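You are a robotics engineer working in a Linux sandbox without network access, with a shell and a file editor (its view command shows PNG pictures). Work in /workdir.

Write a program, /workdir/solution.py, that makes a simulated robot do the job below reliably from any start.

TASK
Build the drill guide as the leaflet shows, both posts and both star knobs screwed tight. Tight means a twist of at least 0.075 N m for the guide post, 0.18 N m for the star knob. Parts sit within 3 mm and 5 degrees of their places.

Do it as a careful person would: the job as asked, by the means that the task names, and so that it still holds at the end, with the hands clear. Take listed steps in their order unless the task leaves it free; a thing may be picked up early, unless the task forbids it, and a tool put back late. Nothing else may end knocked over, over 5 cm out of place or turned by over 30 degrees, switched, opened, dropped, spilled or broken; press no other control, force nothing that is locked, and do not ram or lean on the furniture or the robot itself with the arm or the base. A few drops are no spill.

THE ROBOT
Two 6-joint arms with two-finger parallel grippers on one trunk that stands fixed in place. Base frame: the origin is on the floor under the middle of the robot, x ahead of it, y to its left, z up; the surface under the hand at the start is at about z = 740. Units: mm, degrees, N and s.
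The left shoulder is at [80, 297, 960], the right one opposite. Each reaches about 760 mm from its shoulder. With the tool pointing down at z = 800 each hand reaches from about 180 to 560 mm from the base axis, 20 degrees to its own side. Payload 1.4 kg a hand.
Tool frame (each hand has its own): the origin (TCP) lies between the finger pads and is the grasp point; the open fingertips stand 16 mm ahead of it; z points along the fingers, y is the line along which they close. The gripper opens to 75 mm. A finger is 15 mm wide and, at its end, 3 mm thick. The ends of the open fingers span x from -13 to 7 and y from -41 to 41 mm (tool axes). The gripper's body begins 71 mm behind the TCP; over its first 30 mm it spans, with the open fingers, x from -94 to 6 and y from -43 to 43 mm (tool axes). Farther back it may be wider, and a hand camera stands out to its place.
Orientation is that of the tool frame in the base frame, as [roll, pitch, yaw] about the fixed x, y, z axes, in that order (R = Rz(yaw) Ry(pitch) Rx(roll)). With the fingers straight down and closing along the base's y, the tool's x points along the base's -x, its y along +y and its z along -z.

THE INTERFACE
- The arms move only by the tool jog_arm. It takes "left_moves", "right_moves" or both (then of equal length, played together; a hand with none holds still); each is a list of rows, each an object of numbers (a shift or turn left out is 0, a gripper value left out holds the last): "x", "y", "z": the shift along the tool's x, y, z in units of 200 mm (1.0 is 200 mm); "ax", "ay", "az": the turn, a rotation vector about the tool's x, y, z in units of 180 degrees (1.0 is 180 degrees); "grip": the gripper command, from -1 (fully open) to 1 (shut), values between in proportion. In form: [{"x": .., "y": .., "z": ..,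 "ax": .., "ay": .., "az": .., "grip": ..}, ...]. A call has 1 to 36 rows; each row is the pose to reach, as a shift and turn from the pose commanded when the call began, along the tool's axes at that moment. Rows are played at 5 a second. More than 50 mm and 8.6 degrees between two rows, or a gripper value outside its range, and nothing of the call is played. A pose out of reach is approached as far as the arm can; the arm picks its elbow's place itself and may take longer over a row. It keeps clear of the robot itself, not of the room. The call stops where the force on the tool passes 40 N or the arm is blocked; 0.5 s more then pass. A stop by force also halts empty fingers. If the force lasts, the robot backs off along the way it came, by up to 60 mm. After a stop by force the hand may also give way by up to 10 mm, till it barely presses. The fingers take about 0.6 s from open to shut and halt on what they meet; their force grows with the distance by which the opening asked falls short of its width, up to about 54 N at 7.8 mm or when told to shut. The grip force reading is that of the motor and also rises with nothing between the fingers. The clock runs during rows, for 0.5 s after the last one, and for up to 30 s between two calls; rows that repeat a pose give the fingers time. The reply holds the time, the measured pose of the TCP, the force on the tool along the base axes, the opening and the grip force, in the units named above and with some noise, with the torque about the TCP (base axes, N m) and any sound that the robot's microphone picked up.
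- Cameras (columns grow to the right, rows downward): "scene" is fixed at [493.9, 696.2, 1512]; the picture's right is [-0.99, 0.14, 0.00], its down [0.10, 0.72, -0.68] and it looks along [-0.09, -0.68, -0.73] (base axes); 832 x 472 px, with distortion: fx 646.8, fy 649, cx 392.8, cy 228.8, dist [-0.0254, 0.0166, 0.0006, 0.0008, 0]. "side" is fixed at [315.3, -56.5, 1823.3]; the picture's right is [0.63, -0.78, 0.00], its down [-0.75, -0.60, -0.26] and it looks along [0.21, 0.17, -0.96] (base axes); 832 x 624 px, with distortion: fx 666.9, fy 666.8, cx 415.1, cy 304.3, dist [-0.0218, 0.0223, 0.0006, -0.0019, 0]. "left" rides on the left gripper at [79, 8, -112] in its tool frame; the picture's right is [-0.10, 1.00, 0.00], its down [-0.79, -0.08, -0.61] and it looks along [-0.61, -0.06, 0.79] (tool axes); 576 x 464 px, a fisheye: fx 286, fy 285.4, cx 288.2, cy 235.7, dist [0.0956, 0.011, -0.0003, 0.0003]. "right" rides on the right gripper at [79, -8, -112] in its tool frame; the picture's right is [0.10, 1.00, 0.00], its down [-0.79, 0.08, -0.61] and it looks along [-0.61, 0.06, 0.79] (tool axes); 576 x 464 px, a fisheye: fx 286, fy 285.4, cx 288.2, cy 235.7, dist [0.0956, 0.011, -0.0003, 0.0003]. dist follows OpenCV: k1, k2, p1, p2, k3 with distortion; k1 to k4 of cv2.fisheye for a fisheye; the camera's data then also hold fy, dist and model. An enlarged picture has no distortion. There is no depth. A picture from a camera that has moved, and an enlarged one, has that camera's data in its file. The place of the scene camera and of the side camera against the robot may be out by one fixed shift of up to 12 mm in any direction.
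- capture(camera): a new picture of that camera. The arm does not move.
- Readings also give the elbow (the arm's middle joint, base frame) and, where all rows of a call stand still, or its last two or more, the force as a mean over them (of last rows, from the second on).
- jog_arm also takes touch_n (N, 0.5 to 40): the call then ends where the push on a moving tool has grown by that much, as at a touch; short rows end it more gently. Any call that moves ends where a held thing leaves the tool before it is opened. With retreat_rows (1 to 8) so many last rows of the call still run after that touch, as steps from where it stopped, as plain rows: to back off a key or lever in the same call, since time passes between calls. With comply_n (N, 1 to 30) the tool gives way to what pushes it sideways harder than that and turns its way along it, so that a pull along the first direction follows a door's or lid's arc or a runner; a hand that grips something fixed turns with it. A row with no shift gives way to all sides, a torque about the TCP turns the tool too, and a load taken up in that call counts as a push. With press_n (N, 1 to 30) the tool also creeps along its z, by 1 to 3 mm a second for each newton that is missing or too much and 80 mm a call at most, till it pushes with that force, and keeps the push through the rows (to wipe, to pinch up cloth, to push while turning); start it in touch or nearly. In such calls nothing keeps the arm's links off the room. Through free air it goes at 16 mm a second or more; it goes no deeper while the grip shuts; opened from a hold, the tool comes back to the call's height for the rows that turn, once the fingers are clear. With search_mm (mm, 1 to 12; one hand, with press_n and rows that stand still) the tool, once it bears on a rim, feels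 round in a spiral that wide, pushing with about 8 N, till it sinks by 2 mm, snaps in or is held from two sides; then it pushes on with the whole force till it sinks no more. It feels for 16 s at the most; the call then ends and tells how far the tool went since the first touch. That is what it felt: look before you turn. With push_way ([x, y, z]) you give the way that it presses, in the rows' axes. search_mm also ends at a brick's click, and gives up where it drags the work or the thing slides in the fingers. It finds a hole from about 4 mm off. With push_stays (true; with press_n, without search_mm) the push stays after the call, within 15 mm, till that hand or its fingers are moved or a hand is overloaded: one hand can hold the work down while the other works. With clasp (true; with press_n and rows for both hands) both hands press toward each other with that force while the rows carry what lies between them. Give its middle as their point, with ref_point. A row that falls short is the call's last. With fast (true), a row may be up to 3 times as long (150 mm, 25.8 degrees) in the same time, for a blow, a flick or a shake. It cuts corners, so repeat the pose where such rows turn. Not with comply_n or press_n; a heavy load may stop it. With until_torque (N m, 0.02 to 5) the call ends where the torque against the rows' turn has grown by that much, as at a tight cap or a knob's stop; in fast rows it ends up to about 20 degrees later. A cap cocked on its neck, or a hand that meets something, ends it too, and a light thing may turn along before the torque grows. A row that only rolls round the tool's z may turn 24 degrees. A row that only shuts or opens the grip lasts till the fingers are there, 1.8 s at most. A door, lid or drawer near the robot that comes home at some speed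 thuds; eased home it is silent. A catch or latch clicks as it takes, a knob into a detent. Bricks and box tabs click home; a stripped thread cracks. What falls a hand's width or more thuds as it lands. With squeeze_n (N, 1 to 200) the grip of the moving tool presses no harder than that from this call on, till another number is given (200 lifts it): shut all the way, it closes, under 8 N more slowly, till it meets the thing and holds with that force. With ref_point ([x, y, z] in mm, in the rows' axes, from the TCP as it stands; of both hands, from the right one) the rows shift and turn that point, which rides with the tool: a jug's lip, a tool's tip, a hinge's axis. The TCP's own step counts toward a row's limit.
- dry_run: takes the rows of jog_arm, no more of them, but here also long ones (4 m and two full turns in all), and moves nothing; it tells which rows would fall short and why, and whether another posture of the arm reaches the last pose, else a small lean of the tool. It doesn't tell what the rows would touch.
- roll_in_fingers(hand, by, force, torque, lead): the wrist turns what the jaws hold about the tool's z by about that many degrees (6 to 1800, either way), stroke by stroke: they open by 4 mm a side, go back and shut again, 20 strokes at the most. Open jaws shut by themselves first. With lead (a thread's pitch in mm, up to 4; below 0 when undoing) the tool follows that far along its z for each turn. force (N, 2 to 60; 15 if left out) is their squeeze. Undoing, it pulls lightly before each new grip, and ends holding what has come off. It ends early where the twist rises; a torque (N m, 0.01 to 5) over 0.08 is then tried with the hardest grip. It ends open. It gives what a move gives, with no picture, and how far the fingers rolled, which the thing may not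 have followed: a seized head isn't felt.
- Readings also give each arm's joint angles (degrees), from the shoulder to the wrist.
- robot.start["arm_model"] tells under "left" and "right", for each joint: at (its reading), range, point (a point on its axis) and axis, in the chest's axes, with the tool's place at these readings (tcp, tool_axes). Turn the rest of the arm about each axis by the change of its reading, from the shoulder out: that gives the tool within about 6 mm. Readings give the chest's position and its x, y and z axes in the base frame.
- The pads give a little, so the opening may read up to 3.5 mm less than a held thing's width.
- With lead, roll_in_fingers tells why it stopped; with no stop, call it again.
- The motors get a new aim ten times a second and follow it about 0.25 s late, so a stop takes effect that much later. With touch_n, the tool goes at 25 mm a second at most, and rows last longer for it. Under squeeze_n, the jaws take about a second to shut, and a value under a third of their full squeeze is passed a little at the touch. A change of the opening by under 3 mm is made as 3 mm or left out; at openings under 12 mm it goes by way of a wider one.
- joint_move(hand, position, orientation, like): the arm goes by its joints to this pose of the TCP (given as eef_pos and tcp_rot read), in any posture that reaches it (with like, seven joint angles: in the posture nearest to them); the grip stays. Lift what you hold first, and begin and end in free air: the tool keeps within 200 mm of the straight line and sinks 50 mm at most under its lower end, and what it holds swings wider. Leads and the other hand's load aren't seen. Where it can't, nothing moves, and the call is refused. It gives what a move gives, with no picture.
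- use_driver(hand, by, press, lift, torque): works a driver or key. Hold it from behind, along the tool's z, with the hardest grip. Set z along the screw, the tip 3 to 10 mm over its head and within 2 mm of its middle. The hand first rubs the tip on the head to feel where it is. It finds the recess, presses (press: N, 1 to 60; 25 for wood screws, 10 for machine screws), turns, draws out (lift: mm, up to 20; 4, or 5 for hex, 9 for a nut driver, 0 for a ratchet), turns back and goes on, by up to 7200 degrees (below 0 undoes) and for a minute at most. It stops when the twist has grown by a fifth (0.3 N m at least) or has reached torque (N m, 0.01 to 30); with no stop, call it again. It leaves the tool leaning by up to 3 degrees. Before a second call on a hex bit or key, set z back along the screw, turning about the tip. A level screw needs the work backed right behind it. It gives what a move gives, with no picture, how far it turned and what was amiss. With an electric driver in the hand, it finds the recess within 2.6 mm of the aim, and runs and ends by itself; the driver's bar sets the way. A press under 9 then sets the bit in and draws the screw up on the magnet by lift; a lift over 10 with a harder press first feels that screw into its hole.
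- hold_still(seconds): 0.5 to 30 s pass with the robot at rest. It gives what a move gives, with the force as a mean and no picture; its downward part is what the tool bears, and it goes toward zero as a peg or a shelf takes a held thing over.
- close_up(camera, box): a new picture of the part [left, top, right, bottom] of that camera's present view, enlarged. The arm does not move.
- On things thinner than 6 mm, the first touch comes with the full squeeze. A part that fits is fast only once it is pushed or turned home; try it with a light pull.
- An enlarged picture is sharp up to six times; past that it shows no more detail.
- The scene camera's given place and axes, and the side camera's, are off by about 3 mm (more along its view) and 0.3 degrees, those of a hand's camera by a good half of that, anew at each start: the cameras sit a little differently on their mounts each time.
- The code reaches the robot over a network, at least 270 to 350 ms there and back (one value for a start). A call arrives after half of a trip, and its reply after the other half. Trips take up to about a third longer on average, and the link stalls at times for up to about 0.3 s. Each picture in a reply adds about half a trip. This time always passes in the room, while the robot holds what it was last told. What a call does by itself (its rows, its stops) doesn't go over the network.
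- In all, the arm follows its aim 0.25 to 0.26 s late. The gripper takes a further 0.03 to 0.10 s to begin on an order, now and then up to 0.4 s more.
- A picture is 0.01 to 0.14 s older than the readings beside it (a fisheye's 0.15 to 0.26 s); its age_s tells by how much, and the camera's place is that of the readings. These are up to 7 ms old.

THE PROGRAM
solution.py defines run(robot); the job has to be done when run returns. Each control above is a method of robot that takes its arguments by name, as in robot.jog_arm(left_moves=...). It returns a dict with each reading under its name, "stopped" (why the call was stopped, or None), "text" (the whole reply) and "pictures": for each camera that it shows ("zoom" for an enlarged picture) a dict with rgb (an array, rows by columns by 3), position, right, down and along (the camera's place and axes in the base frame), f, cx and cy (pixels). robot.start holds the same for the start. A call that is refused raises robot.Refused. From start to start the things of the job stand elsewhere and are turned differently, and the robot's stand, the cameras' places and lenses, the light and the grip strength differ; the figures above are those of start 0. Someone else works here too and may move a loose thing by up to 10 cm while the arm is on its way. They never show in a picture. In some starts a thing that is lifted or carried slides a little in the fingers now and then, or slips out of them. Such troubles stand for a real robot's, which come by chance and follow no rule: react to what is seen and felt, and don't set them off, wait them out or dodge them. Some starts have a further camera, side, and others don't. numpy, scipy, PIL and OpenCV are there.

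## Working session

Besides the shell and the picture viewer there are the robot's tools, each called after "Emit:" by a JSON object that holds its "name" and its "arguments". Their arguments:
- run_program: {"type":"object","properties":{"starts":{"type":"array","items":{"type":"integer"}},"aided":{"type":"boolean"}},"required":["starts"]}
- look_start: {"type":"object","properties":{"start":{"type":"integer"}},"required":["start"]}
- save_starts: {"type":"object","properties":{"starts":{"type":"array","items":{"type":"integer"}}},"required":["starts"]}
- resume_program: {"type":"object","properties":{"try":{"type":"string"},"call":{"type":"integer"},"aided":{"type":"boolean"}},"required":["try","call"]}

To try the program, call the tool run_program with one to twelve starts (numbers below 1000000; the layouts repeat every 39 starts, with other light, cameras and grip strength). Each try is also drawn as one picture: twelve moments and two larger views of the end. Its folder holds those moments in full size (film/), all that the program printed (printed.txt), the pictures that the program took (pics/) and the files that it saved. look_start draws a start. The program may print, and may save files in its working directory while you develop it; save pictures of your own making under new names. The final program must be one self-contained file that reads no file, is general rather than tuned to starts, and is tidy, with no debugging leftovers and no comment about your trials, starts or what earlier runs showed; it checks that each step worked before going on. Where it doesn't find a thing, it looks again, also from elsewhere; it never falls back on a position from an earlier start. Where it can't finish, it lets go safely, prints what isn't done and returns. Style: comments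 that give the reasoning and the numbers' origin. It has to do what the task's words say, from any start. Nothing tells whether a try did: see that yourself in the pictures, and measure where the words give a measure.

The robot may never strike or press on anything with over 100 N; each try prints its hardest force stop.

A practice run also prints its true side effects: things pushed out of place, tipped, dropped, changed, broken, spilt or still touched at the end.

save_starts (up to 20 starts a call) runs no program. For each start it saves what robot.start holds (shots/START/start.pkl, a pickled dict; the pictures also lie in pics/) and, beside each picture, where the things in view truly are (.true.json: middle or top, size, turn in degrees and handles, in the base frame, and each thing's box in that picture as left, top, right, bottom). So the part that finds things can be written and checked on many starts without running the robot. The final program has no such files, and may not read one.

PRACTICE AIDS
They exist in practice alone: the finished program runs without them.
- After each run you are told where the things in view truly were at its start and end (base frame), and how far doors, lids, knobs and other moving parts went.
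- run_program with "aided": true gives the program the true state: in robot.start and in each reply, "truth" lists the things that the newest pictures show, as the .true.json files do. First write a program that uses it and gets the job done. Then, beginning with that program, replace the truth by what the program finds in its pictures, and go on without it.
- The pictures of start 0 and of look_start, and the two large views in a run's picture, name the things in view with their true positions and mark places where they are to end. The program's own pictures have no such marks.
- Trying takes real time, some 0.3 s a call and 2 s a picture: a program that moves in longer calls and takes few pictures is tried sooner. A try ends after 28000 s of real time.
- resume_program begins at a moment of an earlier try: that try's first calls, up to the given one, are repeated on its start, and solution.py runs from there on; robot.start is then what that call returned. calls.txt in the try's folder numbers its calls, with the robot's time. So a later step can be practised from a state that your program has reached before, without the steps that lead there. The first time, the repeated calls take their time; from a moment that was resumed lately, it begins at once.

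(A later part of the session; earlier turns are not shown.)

Emit:
{"name": "run_program", "arguments": {"starts": [66,67,68,69,70,71,72,73,74,75], "aided": true}}

```text
start 66: the program ran to its end; ended at 1815 s after 987 calls; force stops 4, the hardest at 44 N; side effects: none; picture: runs/037_start66/film.png
truly, at the start (base frame, mm): drill guide base middle [402.0, 1.0, 753.0], turned -92.0 degrees; centre insert middle [492.0, 173.0, 752.0], turned -80.0 degrees; drill bush middle [639.0, 90.0, 770.0], turned -102.0 degrees; spring seat middle [410.0, 271.0, 747.0], turned -125.0 degrees; return spring middle [333.0, 185.0, 767.0], turned -117.0 degrees; spring seat middle [399.0, 366.0, 747.0], turned -71.0 degrees; return spring middle [556.0, 342.0, 767.0], turned -122.0 degrees; chuck carriage middle [557.0, -162.0, 806.0], turned -90.0 degrees; top yoke middle [419.0, -200.0, 748.0], turned -91.0 degrees; guide post middle [665.0, 213.0, 836.0], turned -12.0 degrees; star knob middle [468.0, -360.0, 750.0], turned 8.0 degrees; guide post middle [651.0, 149.0, 836.0], turned -12.0 degrees; star knob middle [520.0, -327.0, 750.0], turned -31.0 degrees; carriage rest middle [557.0, -162.0, 776.0], turned -90.0 degrees; post rack middle [651.0, 149.0, 757.0], turned -102.0 degrees
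truly, at the end (base frame, mm): drill guide base middle [357.0, -4.0, 753.0], turned -89.0 degrees; centre insert middle [357.0, -5.0, 764.0], turned 16.0 degrees; drill bush middle [437.0, 31.0, 748.0], turned 25.0 degrees; spring seat middle [357.0, 56.0, 773.0], turned 85.0 degrees; return spring middle [357.0, 56.0, 807.0], turned -148.0 degrees; spring seat middle [358.0, -63.0, 773.0], turned -50.0 degrees; return spring middle [358.0, -64.0, 807.0], turned 176.0 degrees; chuck carriage middle [357.0, -4.0, 839.0], turned 91.0 degrees; top yoke middle [358.0, -4.0, 914.0], turned -89.0 degrees; guide post middle [358.0, -64.0, 843.0], turned -60.0 degrees; star knob middle [356.0, 56.0, 938.0], turned -30.0 degrees; guide post middle [356.0, 56.0, 843.0], turned -29.0 degrees; star knob middle [358.0, -64.0, 938.0], turned 51.0 degrees; carriage rest middle [557.0, -162.0, 776.0], turned -90.0 degrees
Trying again: the insert is not in its place
Trying again: the insert can't be brought to its place from where it seems to be
Trying again: the insert can't be brought to its place from where it seems to be
Trying again: the insert can't be brought to its place from where it seems to be
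Trying again: the insert can't be brought to its place from where it seems to be
Trying again: the insert can't be brought to its place from where it seems to be
Trying again: the bush is not in its place
Trying again: the bush slipped out of the fingers
Trying again: the bush is no longer where it was
Trying again: the left hand met something
Trying again: the left hand met something
Trying again: the left hand met something
Trying again: the seat was dropped
Trying again: the seat was dropped
Trying again: the spring was dropped
Trying again: the spring was dropped
Trying again: the carriage was dropped
Trying again: the yoke was dropped
Trying again: the knob was dropped
Trying again: the knob was dropped

start 67: the program ran to its end; ended at 1663 s after 872 calls; force stops 0; side effects: none; picture: runs/037_start67/film.png
truly, at the start (base frame, mm): drill guide base middle [453.0, -64.0, 753.0], turned -99.0 degrees; centre insert middle [532.0, 70.0, 752.0], turned -80.0 degrees; drill bush middle [698.0, 77.0, 770.0], turned -56.0 degrees; spring seat middle [549.0, 166.0, 747.0], turned -96.0 degrees; return spring middle [490.0, 163.0, 767.0], turned -127.0 degrees; spring seat middle [433.0, 258.0, 747.0], turned -96.0 degrees; return spring middle [476.0, 109.0, 767.0], turned -84.0 degrees; chuck carriage middle [695.0, -230.0, 806.0], turned -72.0 degrees; top yoke middle [446.0, -253.0, 748.0], turned -93.0 degrees; guide post middle [628.0, 180.0, 836.0], turned 34.0 degrees; star knob middle [369.0, -381.0, 750.0], turned 1.0 degrees; guide post middle [665.0, 127.0, 836.0], turned 34.0 degrees; star knob middle [562.0, -314.0, 750.0], turned -5.0 degrees; post rack middle [665.0, 126.0, 757.0], turned -56.0 degrees
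truly, at the end (base frame, mm): drill guide base middle [359.0, 2.0, 753.0], turned -91.0 degrees; centre insert middle [360.0, 2.0, 757.0], turned -121.0 degrees; drill bush middle [360.0, 2.0, 765.0], turned -113.0 degrees; spring seat middle [360.0, 63.0, 773.0], turned 78.0 degrees; return spring middle [360.0, 61.0, 807.0], turned -29.0 degrees; spring seat middle [358.0, -58.0, 773.0], turned -19.0 degrees; return spring middle [359.0, -57.0, 807.0], turned -5.0 degrees; chuck carriage middle [410.0, 342.0, 758.0], turned 7.0 degrees; top yoke middle [359.0, 2.0, 914.0], turned -90.0 degrees; guide post middle [358.0, -58.0, 843.0], turned -21.0 degrees; star knob middle [358.0, -58.0, 938.0], turned 39.0 degrees; guide post middle [360.0, 62.0, 843.0], turned -1.0 degrees; star knob middle [360.0, 62.0, 938.0], turned 99.0 degrees
Trying again: the insert is not in its place
Trying again: the bush was dropped
Trying again: the seat was dropped
Trying again: the seat was dropped
Trying again: the spring was dropped
Trying again: the spring is no longer where it was
Trying again: things have moved round the spring
Trying again: the spring can't be brought to its place from where it seems to be
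Trying again: the spring can't be brought to its place from where it seems to be
Trying again: the spring is no longer where it was
Trying again: the spring was dropped
Trying again: the carriage was dropped
Trying again: the carriage is no longer where it was
Trying again: the left hand can't get there
Trying again: the left hand can't get there
Trying again: the left hand can't get there
Trying again: the left hand can't get there
Trying again: the yoke was dropped
Trying again: the knob was dropped
Trying again: the knob was dropped

start 68: the program ran to its end; ended at 1984 s after 1136 calls; force stops 0; side effects: none; picture: runs/037_start68/film.png
truly, at the start (base frame, mm): drill guide base middle [433.0, -7.0, 753.0], turned -82.0 degrees; centre insert middle [463.0, 140.0, 752.0], turned -105.0 degrees; drill bush middle [565.0, 31.0, 770.0], turned -91.0 degrees; spring seat middle [379.0, 145.0, 747.0], turned -93.0 degrees; return spring middle [328.0, 219.0, 767.0], turned -81.0 degrees; spring seat middle [541.0, 288.0, 747.0], turned -62.0 degrees; return spring middle [426.0, 254.0, 767.0], turned -100.0 degrees; chuck carriage middle [587.0, -170.0, 806.0], turned -76.0 degrees; top yoke middle [469.0, -256.0, 748.0], turned -97.0 degrees; guide post middle [567.0, 156.0, 836.0], turned -1.0 degrees; star knob middle [405.0, -390.0, 750.0], turned -34.0 degrees; guide post middle [566.0, 91.0, 836.0], turned -1.0 degrees; star knob middle [562.0, -335.0, 750.0], turned 30.0 degrees; post rack middle [566.0, 91.0, 757.0], turned -91.0 degrees
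truly, at the end (base frame, mm): drill guide base middle [359.0, 14.0, 753.0], turned -89.0 degrees; centre insert middle [359.0, 14.0, 757.0], turned -141.0 degrees; drill bush middle [359.0, 14.0, 765.0], turned -110.0 degrees; spring seat middle [360.0, -47.0, 773.0], turned -103.0 degrees; return spring middle [356.0, 109.0, 749.0], turned -88.0 degrees; spring seat middle [358.0, 73.0, 773.0], turned -5.0 degrees; return spring middle [361.0, -47.0, 807.0], turned -145.0 degrees; chuck carriage middle [359.0, 13.0, 837.0], turned -89.0 degrees; top yoke middle [359.0, 14.0, 914.0], turned -89.0 degrees; guide post middle [360.0, -46.0, 843.0], turned -19.0 degrees; star knob middle [360.0, -46.0, 938.0], turned 169.0 degrees; guide post middle [358.0, 74.0, 843.0], turned -19.0 degrees; star knob middle [358.0, 73.0, 938.0], turned 83.0 degrees; carriage rest middle [583.0, -171.0, 776.0], turned -76.0 degrees
Trying again: the insert is not in its place
Trying again: the bush is not in its place
Trying again: the seat was dropped
Trying again: the seat was dropped
Trying again: the spring was dropped
Trying again: the spring is not in its place
Trying again: the spring is no longer where it was
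Trying again: the spring is no longer where it was
Trying again: the spring is no longer where it was
Trying again: the spring is no longer where it was
Trying again: things have moved round the spring
Trying again: the carriage was dropped
Trying again: the yoke was dropped
Trying again: the knob was dropped
Trying again: the knob was dropped
Trying again: the knob is no longer where it was
Trying again: the knob is no longer where it was
Trying again: the knob is no longer where it was
Trying again: the knob is no longer where it was
Trying again: the knob would not go in

start 69: the program ran to its end; ended at 1548 s after 826 calls; force stops 0; side effects: none; picture: runs/037_start69/film.png
truly, at the start (base frame, mm): drill guide base middle [407.0, 64.0, 753.0], turned -116.0 degrees; centre insert middle [557.0, 104.0, 752.0], turned -82.0 degrees; drill bush middle [651.0, 132.0, 770.0], turned -90.0 degrees; spring seat middle [391.0, 249.0, 747.0], turned -112.0 degrees; return spring middle [306.0, 196.0, 767.0], turned -80.0 degrees; spring seat middle [457.0, 285.0, 747.0], turned -108.0 degrees; return spring middle [548.0, 317.0, 767.0], turned -68.0 degrees; chuck carriage middle [659.0, -111.0, 806.0], turned -96.0 degrees; top yoke middle [371.0, -138.0, 748.0], turned -67.0 degrees; guide post middle [650.0, 257.0, 836.0], turned 0.0 degrees; star knob middle [444.0, -278.0, 750.0], turned -12.0 degrees; guide post middle [650.0, 192.0, 836.0], turned 0.0 degrees; star knob middle [587.0, -137.0, 750.0], turned -4.0 degrees; post rack middle [650.0, 192.0, 757.0], turned -90.0 degrees
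truly, at the end (base frame, mm): drill guide base middle [358.0, 47.0, 753.0], turned -91.0 degrees; centre insert middle [358.0, 47.0, 757.0], turned -121.0 degrees; drill bush middle [359.0, 47.0, 765.0], turned -83.0 degrees; spring seat middle [358.0, 107.0, 773.0], turned -4.0 degrees; return spring middle [359.0, 106.0, 807.0], turned -137.0 degrees; spring seat middle [357.0, -13.0, 773.0], turned 74.0 degrees; return spring middle [357.0, -13.0, 807.0], turned -83.0 degrees; chuck carriage middle [358.0, 47.0, 839.0], turned 89.0 degrees; top yoke middle [358.0, 47.0, 914.0], turned -91.0 degrees; guide post middle [357.0, -13.0, 843.0], turned -41.0 degrees; star knob middle [357.0, -13.0, 938.0], turned 58.0 degrees; guide post middle [359.0, 107.0, 843.0], turned -21.0 degrees; star knob middle [359.0, 107.0, 938.0], turned 139.0 degrees
Trying again: the insert was dropped
Trying again: the bush was dropped
Trying again: the bush is no longer where it was
Trying again: the seat was dropped
Trying again: the seat was dropped
Trying again: things have moved round the seat
Trying again: the spring was dropped
Trying again: the spring is not in its place
Trying again: the carriage was dropped
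Trying again: the yoke was dropped
Trying again: the knob is not in its place
Trying again: the knob would not go in
Trying again: the knob was dropped

start 70: the program ran to its end; ended at 1916 s after 1063 calls; force stops 0; side effects: none; picture: runs/037_start70/film.png
truly, at the start (base frame, mm): drill guide base middle [436.0, -18.0, 753.0], turned -100.0 degrees; centre insert middle [415.0, 120.0, 752.0], turned -113.0 degrees; drill bush middle [615.0, 157.0, 770.0], turned -98.0 degrees; spring seat middle [500.0, 180.0, 747.0], turned -101.0 degrees; return spring middle [336.0, 206.0, 767.0], turned -70.0 degrees; spring seat middle [435.0, 274.0, 747.0], turned -128.0 degrees; return spring middle [377.0, 291.0, 767.0], turned -55.0 degrees; chuck carriage middle [578.0, -277.0, 806.0], turned -102.0 degrees; top yoke middle [407.0, -240.0, 748.0], turned -86.0 degrees; guide post middle [632.0, 281.0, 836.0], turned -8.0 degrees; star knob middle [423.0, -388.0, 750.0], turned -23.0 degrees; guide post middle [623.0, 216.0, 836.0], turned -8.0 degrees; star knob middle [484.0, -267.0, 750.0], turned 26.0 degrees; post rack middle [623.0, 216.0, 757.0], turned -98.0 degrees; carriage rest middle [578.0, -277.0, 776.0], turned -102.0 degrees
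truly, at the end (base frame, mm): drill guide base middle [360.0, -21.0, 753.0], turned -89.0 degrees; centre insert middle [360.0, -21.0, 757.0], turned -151.0 degrees; drill bush middle [360.0, -21.0, 765.0], turned -157.0 degrees; spring seat middle [361.0, -80.0, 773.0], turned -41.0 degrees; return spring middle [361.0, -80.0, 807.0], turned -68.0 degrees; spring seat middle [359.0, 39.0, 773.0], turned 90.0 degrees; return spring middle [359.0, 39.0, 807.0], turned -130.0 degrees; chuck carriage middle [360.0, -21.0, 839.0], turned 91.0 degrees; top yoke middle [361.0, -20.0, 914.0], turned -90.0 degrees; guide post middle [361.0, -81.0, 843.0], turned -59.0 degrees; star knob middle [361.0, -81.0, 938.0], turned -19.0 degrees; guide post middle [359.0, 39.0, 843.0], turned -49.0 degrees; star knob middle [148.0, -133.0, 750.0], turned 88.0 degrees; carriage rest middle [575.0, -277.0, 776.0], turned -102.0 degrees; post rack middle [623.0, 216.0, 757.0], turned -98.0 degrees
Trying again: the insert is not in its place
Trying again: the bush was dropped
Trying again: the seat was dropped
Trying again: the seat was dropped
Trying again: the spring was dropped
Trying again: the spring was dropped
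Trying again: the carriage was dropped
Trying again: the yoke was dropped
Trying again: the knob was dropped
Trying again: the knob is nowhere to be seen
Trying again: the knob is nowhere to be seen
Trying again: the knob is nowhere to be seen
Trying again: the knob is nowhere to be seen
Trying again: the knob is nowhere to be seen
Trying again: the knob is nowhere to be seen

start 71: the program ran to its end; ended at 1657 s after 870 calls; force stops 0; side effects: none; picture: runs/037_start71/film.png
truly, at the start (base frame, mm): drill guide base middle [430.0, 14.0, 753.0], turned -79.0 degrees; centre insert middle [440.0, 163.0, 752.0], turned -73.0 degrees; drill bush middle [570.0, 142.0, 770.0], turned -107.0 degrees; spring seat middle [356.0, 282.0, 747.0], turned -86.0 degrees; return spring middle [337.0, 205.0, 767.0], turned -77.0 degrees; spring seat middle [413.0, 265.0, 747.0], turned -90.0 degrees; return spring middle [309.0, 270.0, 767.0], turned -104.0 degrees; chuck carriage middle [672.0, -161.0, 806.0], turned -88.0 degrees; top yoke middle [383.0, -191.0, 748.0], turned -97.0 degrees; guide post middle [607.0, 261.0, 836.0], turned -17.0 degrees; star knob middle [465.0, -202.0, 750.0], turned -6.0 degrees; guide post middle [588.0, 199.0, 836.0], turned -17.0 degrees; star knob middle [481.0, -256.0, 750.0], turned 5.0 degrees; post rack middle [588.0, 199.0, 757.0], turned -107.0 degrees
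truly, at the end (base frame, mm): drill guide base middle [362.0, -1.0, 753.0], turned -89.0 degrees; centre insert middle [362.0, -1.0, 757.0], turned -68.0 degrees; drill bush middle [362.0, -1.0, 765.0], turned 58.0 degrees; spring seat middle [361.0, 58.0, 773.0], turned -111.0 degrees; return spring middle [362.0, -62.0, 807.0], turned -85.0 degrees; spring seat middle [363.0, -61.0, 773.0], turned 147.0 degrees; return spring middle [361.0, 59.0, 807.0], turned -4.0 degrees; chuck carriage middle [361.0, -1.0, 839.0], turned 90.0 degrees; top yoke middle [362.0, -1.0, 914.0], turned -89.0 degrees; guide post middle [362.0, -61.0, 843.0], turned -75.0 degrees; star knob middle [361.0, 59.0, 938.0], turned 30.0 degrees; guide post middle [361.0, 59.0, 843.0], turned -29.0 degrees; star knob middle [362.0, -61.0, 938.0], turned 21.0 degrees; post rack middle [588.0, 199.0, 757.0], turned -107.0 degrees
Trying again: the insert is not in its place
Trying again: the bush was dropped
Trying again: the bush has not settled in its place
Trying again: the bush is no longer where it was
Trying again: the bush can't be brought to its place from where it seems to be
Trying again: the bush can't be brought to its place from where it seems to be
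Trying again: the bush can't be brought to its place from where it seems to be
Trying again: the seat was dropped
Trying again: the seat was dropped
Trying again: the spring was dropped
Trying again: the spring slipped out of the fingers
Trying again: the spring slipped out of the fingers
Trying again: the spring is not in its place
Trying again: the carriage was dropped
Trying again: the yoke was dropped
Trying again: the knob was dropped
Trying again: the knob was dropped

start 72: the program ran to its end; ended at 1982 s after 1146 calls; force stops 0; side effects: none; picture: runs/037_start72/film.png
truly, at the start (base frame, mm): drill guide base middle [415.0, -54.0, 753.0], turned -91.0 degrees; centre insert middle [444.0, 120.0, 752.0], turned -106.0 degrees; drill bush middle [641.0, 43.0, 770.0], turned -62.0 degrees; spring seat middle [366.0, 165.0, 747.0], turned -84.0 degrees; return spring middle [412.0, 218.0, 767.0], turned -86.0 degrees; spring seat middle [472.0, 218.0, 747.0], turned -74.0 degrees; return spring middle [368.0, 214.0, 767.0], turned -59.0 degrees; chuck carriage middle [616.0, -136.0, 806.0], turned -95.0 degrees; top yoke middle [358.0, -247.0, 748.0], turned -97.0 degrees; guide post middle [582.0, 153.0, 836.0], turned 28.0 degrees; star knob middle [359.0, -372.0, 750.0], turned 2.0 degrees; guide post middle [613.0, 96.0, 836.0], turned 28.0 degrees; star knob middle [542.0, -262.0, 750.0], turned -40.0 degrees; post rack middle [613.0, 96.0, 757.0], turned -62.0 degrees; carriage rest middle [616.0, -136.0, 776.0], turned -95.0 degrees
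truly, at the end (base frame, mm): drill guide base middle [360.0, -5.0, 753.0], turned -89.0 degrees; centre insert middle [360.0, -4.0, 757.0], turned -105.0 degrees; drill bush middle [360.0, -4.0, 765.0], turned -39.0 degrees; spring seat middle [359.0, 55.0, 773.0], turned -30.0 degrees; return spring middle [359.0, 54.0, 807.0], turned -115.0 degrees; spring seat middle [361.0, -65.0, 773.0], turned -68.0 degrees; return spring middle [361.0, -65.0, 807.0], turned -107.0 degrees; chuck carriage middle [360.0, -5.0, 839.0], turned -90.0 degrees; top yoke middle [361.0, -5.0, 914.0], turned -89.0 degrees; guide post middle [361.0, -65.0, 843.0], turned 11.0 degrees; star knob middle [361.0, -65.0, 938.0], turned 81.0 degrees; guide post middle [360.0, 55.0, 843.0], turned 21.0 degrees; star knob middle [450.0, -221.0, 753.0], turned -95.0 degrees
Trying again: the bush is not in its place
Trying again: the bush is no longer where it was
Trying again: the bush would not go in
Trying again: the seat was dropped
Trying again: the seat was dropped
Trying again: the spring was dropped
Trying again: the spring was dropped
Trying again: the carriage was dropped
Trying again: the yoke was dropped
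Trying again: the knob was dropped
Trying again: the knob is nowhere to be seen
Trying again: the knob is nowhere to be seen
Trying again: the knob is nowhere to be seen
Trying again: the knob is nowhere to be seen
Trying again: the knob is nowhere to be seen
Trying again: the knob is nowhere to be seen

start 73: the program ran to its end; ended at 1412 s after 790 calls; force stops 0; side effects: none; picture: runs/037_start73/film.png
truly, at the start (base frame, mm): drill guide base middle [434.0, 82.0, 753.0], turned -116.0 degrees; centre insert middle [457.0, 230.0, 752.0], turned -92.0 degrees; drill bush middle [636.0, 219.0, 770.0], turned -92.0 degrees; spring seat middle [488.0, 310.0, 747.0], turned -80.0 degrees; return spring middle [340.0, 215.0, 767.0], turned -89.0 degrees; spring seat middle [410.0, 367.0, 747.0], turned -80.0 degrees; return spring middle [336.0, 351.0, 767.0], turned -91.0 degrees; chuck carriage middle [592.0, -58.0, 806.0], turned -76.0 degrees; top yoke middle [460.0, -114.0, 748.0], turned -92.0 degrees; guide post middle [640.0, 344.0, 836.0], turned -2.0 degrees; star knob middle [347.0, -198.0, 750.0], turned -38.0 degrees; guide post middle [638.0, 279.0, 836.0], turned -2.0 degrees; star knob middle [424.0, -302.0, 750.0], turned 9.0 degrees; post rack middle [638.0, 279.0, 757.0], turned -92.0 degrees; carriage rest middle [592.0, -58.0, 776.0], turned -76.0 degrees
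truly, at the end (base frame, mm): drill guide base middle [360.0, -3.0, 753.0], turned -103.0 degrees; centre insert middle [360.0, -4.0, 757.0], turned -57.0 degrees; drill bush middle [360.0, -4.0, 765.0], turned -180.0 degrees; spring seat middle [373.0, 55.0, 773.0], turned 6.0 degrees; return spring middle [373.0, 56.0, 807.0], turned -125.0 degrees; spring seat middle [346.0, -62.0, 773.0], turned -146.0 degrees; return spring middle [345.0, -63.0, 807.0], turned -153.0 degrees; chuck carriage middle [360.0, -4.0, 839.0], turned 77.0 degrees; top yoke middle [360.0, -3.0, 914.0], turned -103.0 degrees; guide post middle [373.0, 55.0, 843.0], turned -42.0 degrees; star knob middle [346.0, -62.0, 938.0], turned 7.0 degrees; guide post middle [346.0, -62.0, 843.0], turned -53.0 degrees; star knob middle [373.0, 55.0, 938.0], turned 27.0 degrees; post rack middle [638.0, 279.0, 757.0], turned -92.0 degrees
Trying again: the insert was dropped
Trying again: the bush was dropped
Trying again: things have moved round the seat
Trying again: the seat was dropped
Trying again: the seat was dropped
Trying again: the spring was dropped
Trying again: the spring was dropped
Trying again: the carriage was dropped
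Trying again: the yoke is not in its place
Trying again: the knob was dropped
Trying again: the knob was dropped

start 74: the program ran to its end; ended at 2635 s after 1328 calls; force stops 0; side effects: none; picture: runs/037_start74/film.png
truly, at the start (base frame, mm): drill guide base middle [439.0, 22.0, 753.0], turned -111.0 degrees; centre insert middle [506.0, 179.0, 752.0], turned -85.0 degrees; drill bush middle [599.0, 125.0, 770.0], turned -100.0 degrees; spring seat middle [407.0, 245.0, 747.0], turned -70.0 degrees; return spring middle [413.0, 194.0, 767.0], turned -89.0 degrees; spring seat middle [474.0, 332.0, 747.0], turned -76.0 degrees; return spring middle [404.0, 348.0, 767.0], turned -121.0 degrees; chuck carriage middle [608.0, -225.0, 806.0], turned -86.0 degrees; top yoke middle [413.0, -168.0, 748.0], turned -83.0 degrees; guide post middle [620.0, 248.0, 836.0], turned -10.0 degrees; star knob middle [420.0, -334.0, 750.0], turned 26.0 degrees; guide post middle [609.0, 184.0, 836.0], turned -10.0 degrees; star knob middle [489.0, -253.0, 750.0], turned 12.0 degrees; post rack middle [609.0, 184.0, 757.0], turned -100.0 degrees; carriage rest middle [608.0, -225.0, 776.0], turned -86.0 degrees
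truly, at the end (base frame, mm): drill guide base middle [358.0, 22.0, 753.0], turned -91.0 degrees; centre insert middle [358.0, 21.0, 757.0], turned -165.0 degrees; drill bush middle [358.0, 21.0, 765.0], turned 179.0 degrees; spring seat middle [359.0, 82.0, 773.0], turned -66.0 degrees; return spring middle [357.0, -37.0, 807.0], turned -166.0 degrees; spring seat middle [357.0, -39.0, 773.0], turned -154.0 degrees; return spring middle [358.0, 81.0, 807.0], turned 155.0 degrees; chuck carriage middle [561.0, -107.0, 784.0], turned -83.0 degrees; top yoke middle [358.0, 21.0, 914.0], turned -91.0 degrees; guide post middle [357.0, -38.0, 843.0], turned -67.0 degrees; star knob middle [357.0, -38.0, 938.0], turned 69.0 degrees; guide post middle [359.0, 82.0, 843.0], turned -21.0 degrees; star knob middle [364.0, -305.0, 753.0], turned 13.0 degrees; carriage rest middle [608.0, -226.0, 776.0], turned -88.0 degrees; post rack middle [609.0, 184.0, 757.0], turned -100.0 degrees
Trying again: the base slipped out of the fingers
Trying again: the insert was dropped
Trying again: the bush is not in its place
Trying again: the seat was dropped
Trying again: the seat is no longer where it was
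Trying again: the seat was dropped
Trying again: the spring was dropped
Trying again: the spring was dropped
Trying again: the carriage was dropped
Trying again: the carriage is nowhere to be seen
Trying again: the carriage is no longer where it was
Trying again: the carriage is no longer where it was
Trying again: the carriage is no longer where it was
Trying again: the carriage is no longer where it was
Trying again: the yoke was dropped
Trying again: the knob was dropped
Trying again: the knob was dropped
Trying again: the knob is nowhere to be seen
Trying again: the knob is nowhere to be seen
Trying again: the knob is no longer where it was
Trying again: the knob is nowhere to be seen
Trying again: the knob is nowhere to be seen

start 75: the program ran to its end; ended at 2079 s after 1184 calls; force stops 0; side effects: none; picture: runs/037_start75/film.png
truly, at the start (base frame, mm): drill guide base middle [455.0, 0.0, 753.0], turned -91.0 degrees; centre insert middle [347.0, 48.0, 752.0], turned -56.0 degrees; drill bush middle [644.0, 145.0, 770.0], turned -73.0 degrees; spring seat middle [465.0, 149.0, 747.0], turned -96.0 degrees; return spring middle [363.0, 185.0, 767.0], turned -103.0 degrees; spring seat middle [524.0, 175.0, 747.0], turned -114.0 degrees; return spring middle [430.0, 270.0, 767.0], turned -71.0 degrees; chuck carriage middle [652.0, -243.0, 806.0], turned -113.0 degrees; top yoke middle [357.0, -255.0, 748.0], turned -48.0 degrees; guide post middle [608.0, 265.0, 836.0], turned 17.0 degrees; star knob middle [470.0, -247.0, 750.0], turned -33.0 degrees; guide post middle [626.0, 203.0, 836.0], turned 17.0 degrees; star knob middle [544.0, -352.0, 750.0], turned -28.0 degrees
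truly, at the end (base frame, mm): drill guide base middle [456.0, -1.0, 753.0], turned -92.0 degrees; centre insert middle [455.0, -1.0, 757.0], turned -50.0 degrees; drill bush middle [455.0, -1.0, 765.0], turned -75.0 degrees; spring seat middle [454.0, -61.0, 773.0], turned -107.0 degrees; return spring middle [457.0, 59.0, 807.0], turned 176.0 degrees; spring seat middle [457.0, 60.0, 773.0], turned -144.0 degrees; return spring middle [455.0, -61.0, 807.0], turned -121.0 degrees; chuck carriage middle [455.0, -1.0, 839.0], turned 88.0 degrees; top yoke middle [456.0, 0.0, 914.0], turned -92.0 degrees; guide post middle [454.0, -61.0, 843.0], turned -41.0 degrees; star knob middle [454.0, -61.0, 938.0], turned -2.0 degrees; guide post middle [457.0, 59.0, 843.0], turned -12.0 degrees; star knob middle [598.0, -131.0, 753.0], turned 78.0 degrees; post rack middle [626.0, 203.0, 757.0], turned -73.0 degrees
Trying again: the insert is not in its place
Trying again: the bush was dropped
Trying again: the seat was dropped
Trying again: the seat was dropped
Trying again: the spring was dropped
Trying again: the spring is not in its place
Trying again: the spring can't be made out in the fingers
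Trying again: the spring can't be made out in the fingers
Trying again: the carriage was dropped
Trying again: the yoke was dropped
Trying again: the knob was dropped
Trying again: the knob is nowhere to be seen
Trying again: the knob is nowhere to be seen
Trying again: the knob is nowhere to be seen
Trying again: the knob is nowhere to be seen
Trying again: the knob is nowhere to be seen
Trying again: the knob is nowhere to be seen
```

```bash
cd /workdir; ls; wc -l src/*.py; cat st.sh lv.sh build.sh; cat solution.py | head
```

```text
build.sh
dev
ed.py
final.py
header.txt
lay.py
lg.sh
lv.sh
mont.py
pics
runs
shots
solution.py
solution_v1.py
src
src_v1
src_v2
src_v3
src_v4
src_v5
src_v6
src_v7
src_v8
st.sh
start0
stub.py
   424 src/a_geometry.py
   619 src/b_vision.py
   334 src/c_motion.py
   423 src/d_finding.py
   547 src/e_hands.py
   181 src/f_job.py
  2528 total
#!/bin/bash
# st.sh RUN : one line per start
for d in /workdir/runs/$1_start*; do echo -n "${d##*start}: "; awk '/=====/{k=substr($4,1,4)} /CAUGHT|RUBS|STUCK/{printf "%s:%s%s ", k, $3, ($4!="")?"("int($4)")":""} /FAILED|GAVE|CRASH|INJECT|END|no viewpoint/{c=$1; $1=$2=""; gsub(/FAILED|the /,""); gsub(/ +/," "); printf "[%s%s] ", c, substr($0,1,48)} {l=$1} END{print k}' $d/log.txt | cut -c1-${2:-420}; done
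#!/bin/bash
# lv.sh RUNDIR from to keep-regex [width]
awk -v a=$2 -v b=$3 '$1>=a && $1<=b' /workdir/runs/$1/log.txt | grep -E "$4" | sed -E 's/np.float64//g; s/ +/ /g; s/\[ /[/g; s/ \]/]/g; s/^ //' | cut -c1-${5:-140}
#!/bin/bash
cd /workdir; cat src/*.py > dev/core.py; python3 -c "import sys; sys.path.insert(0,'dev'); import core"
import sys; sys.path.insert(0,'/workdir/dev')
from x13 import run
```

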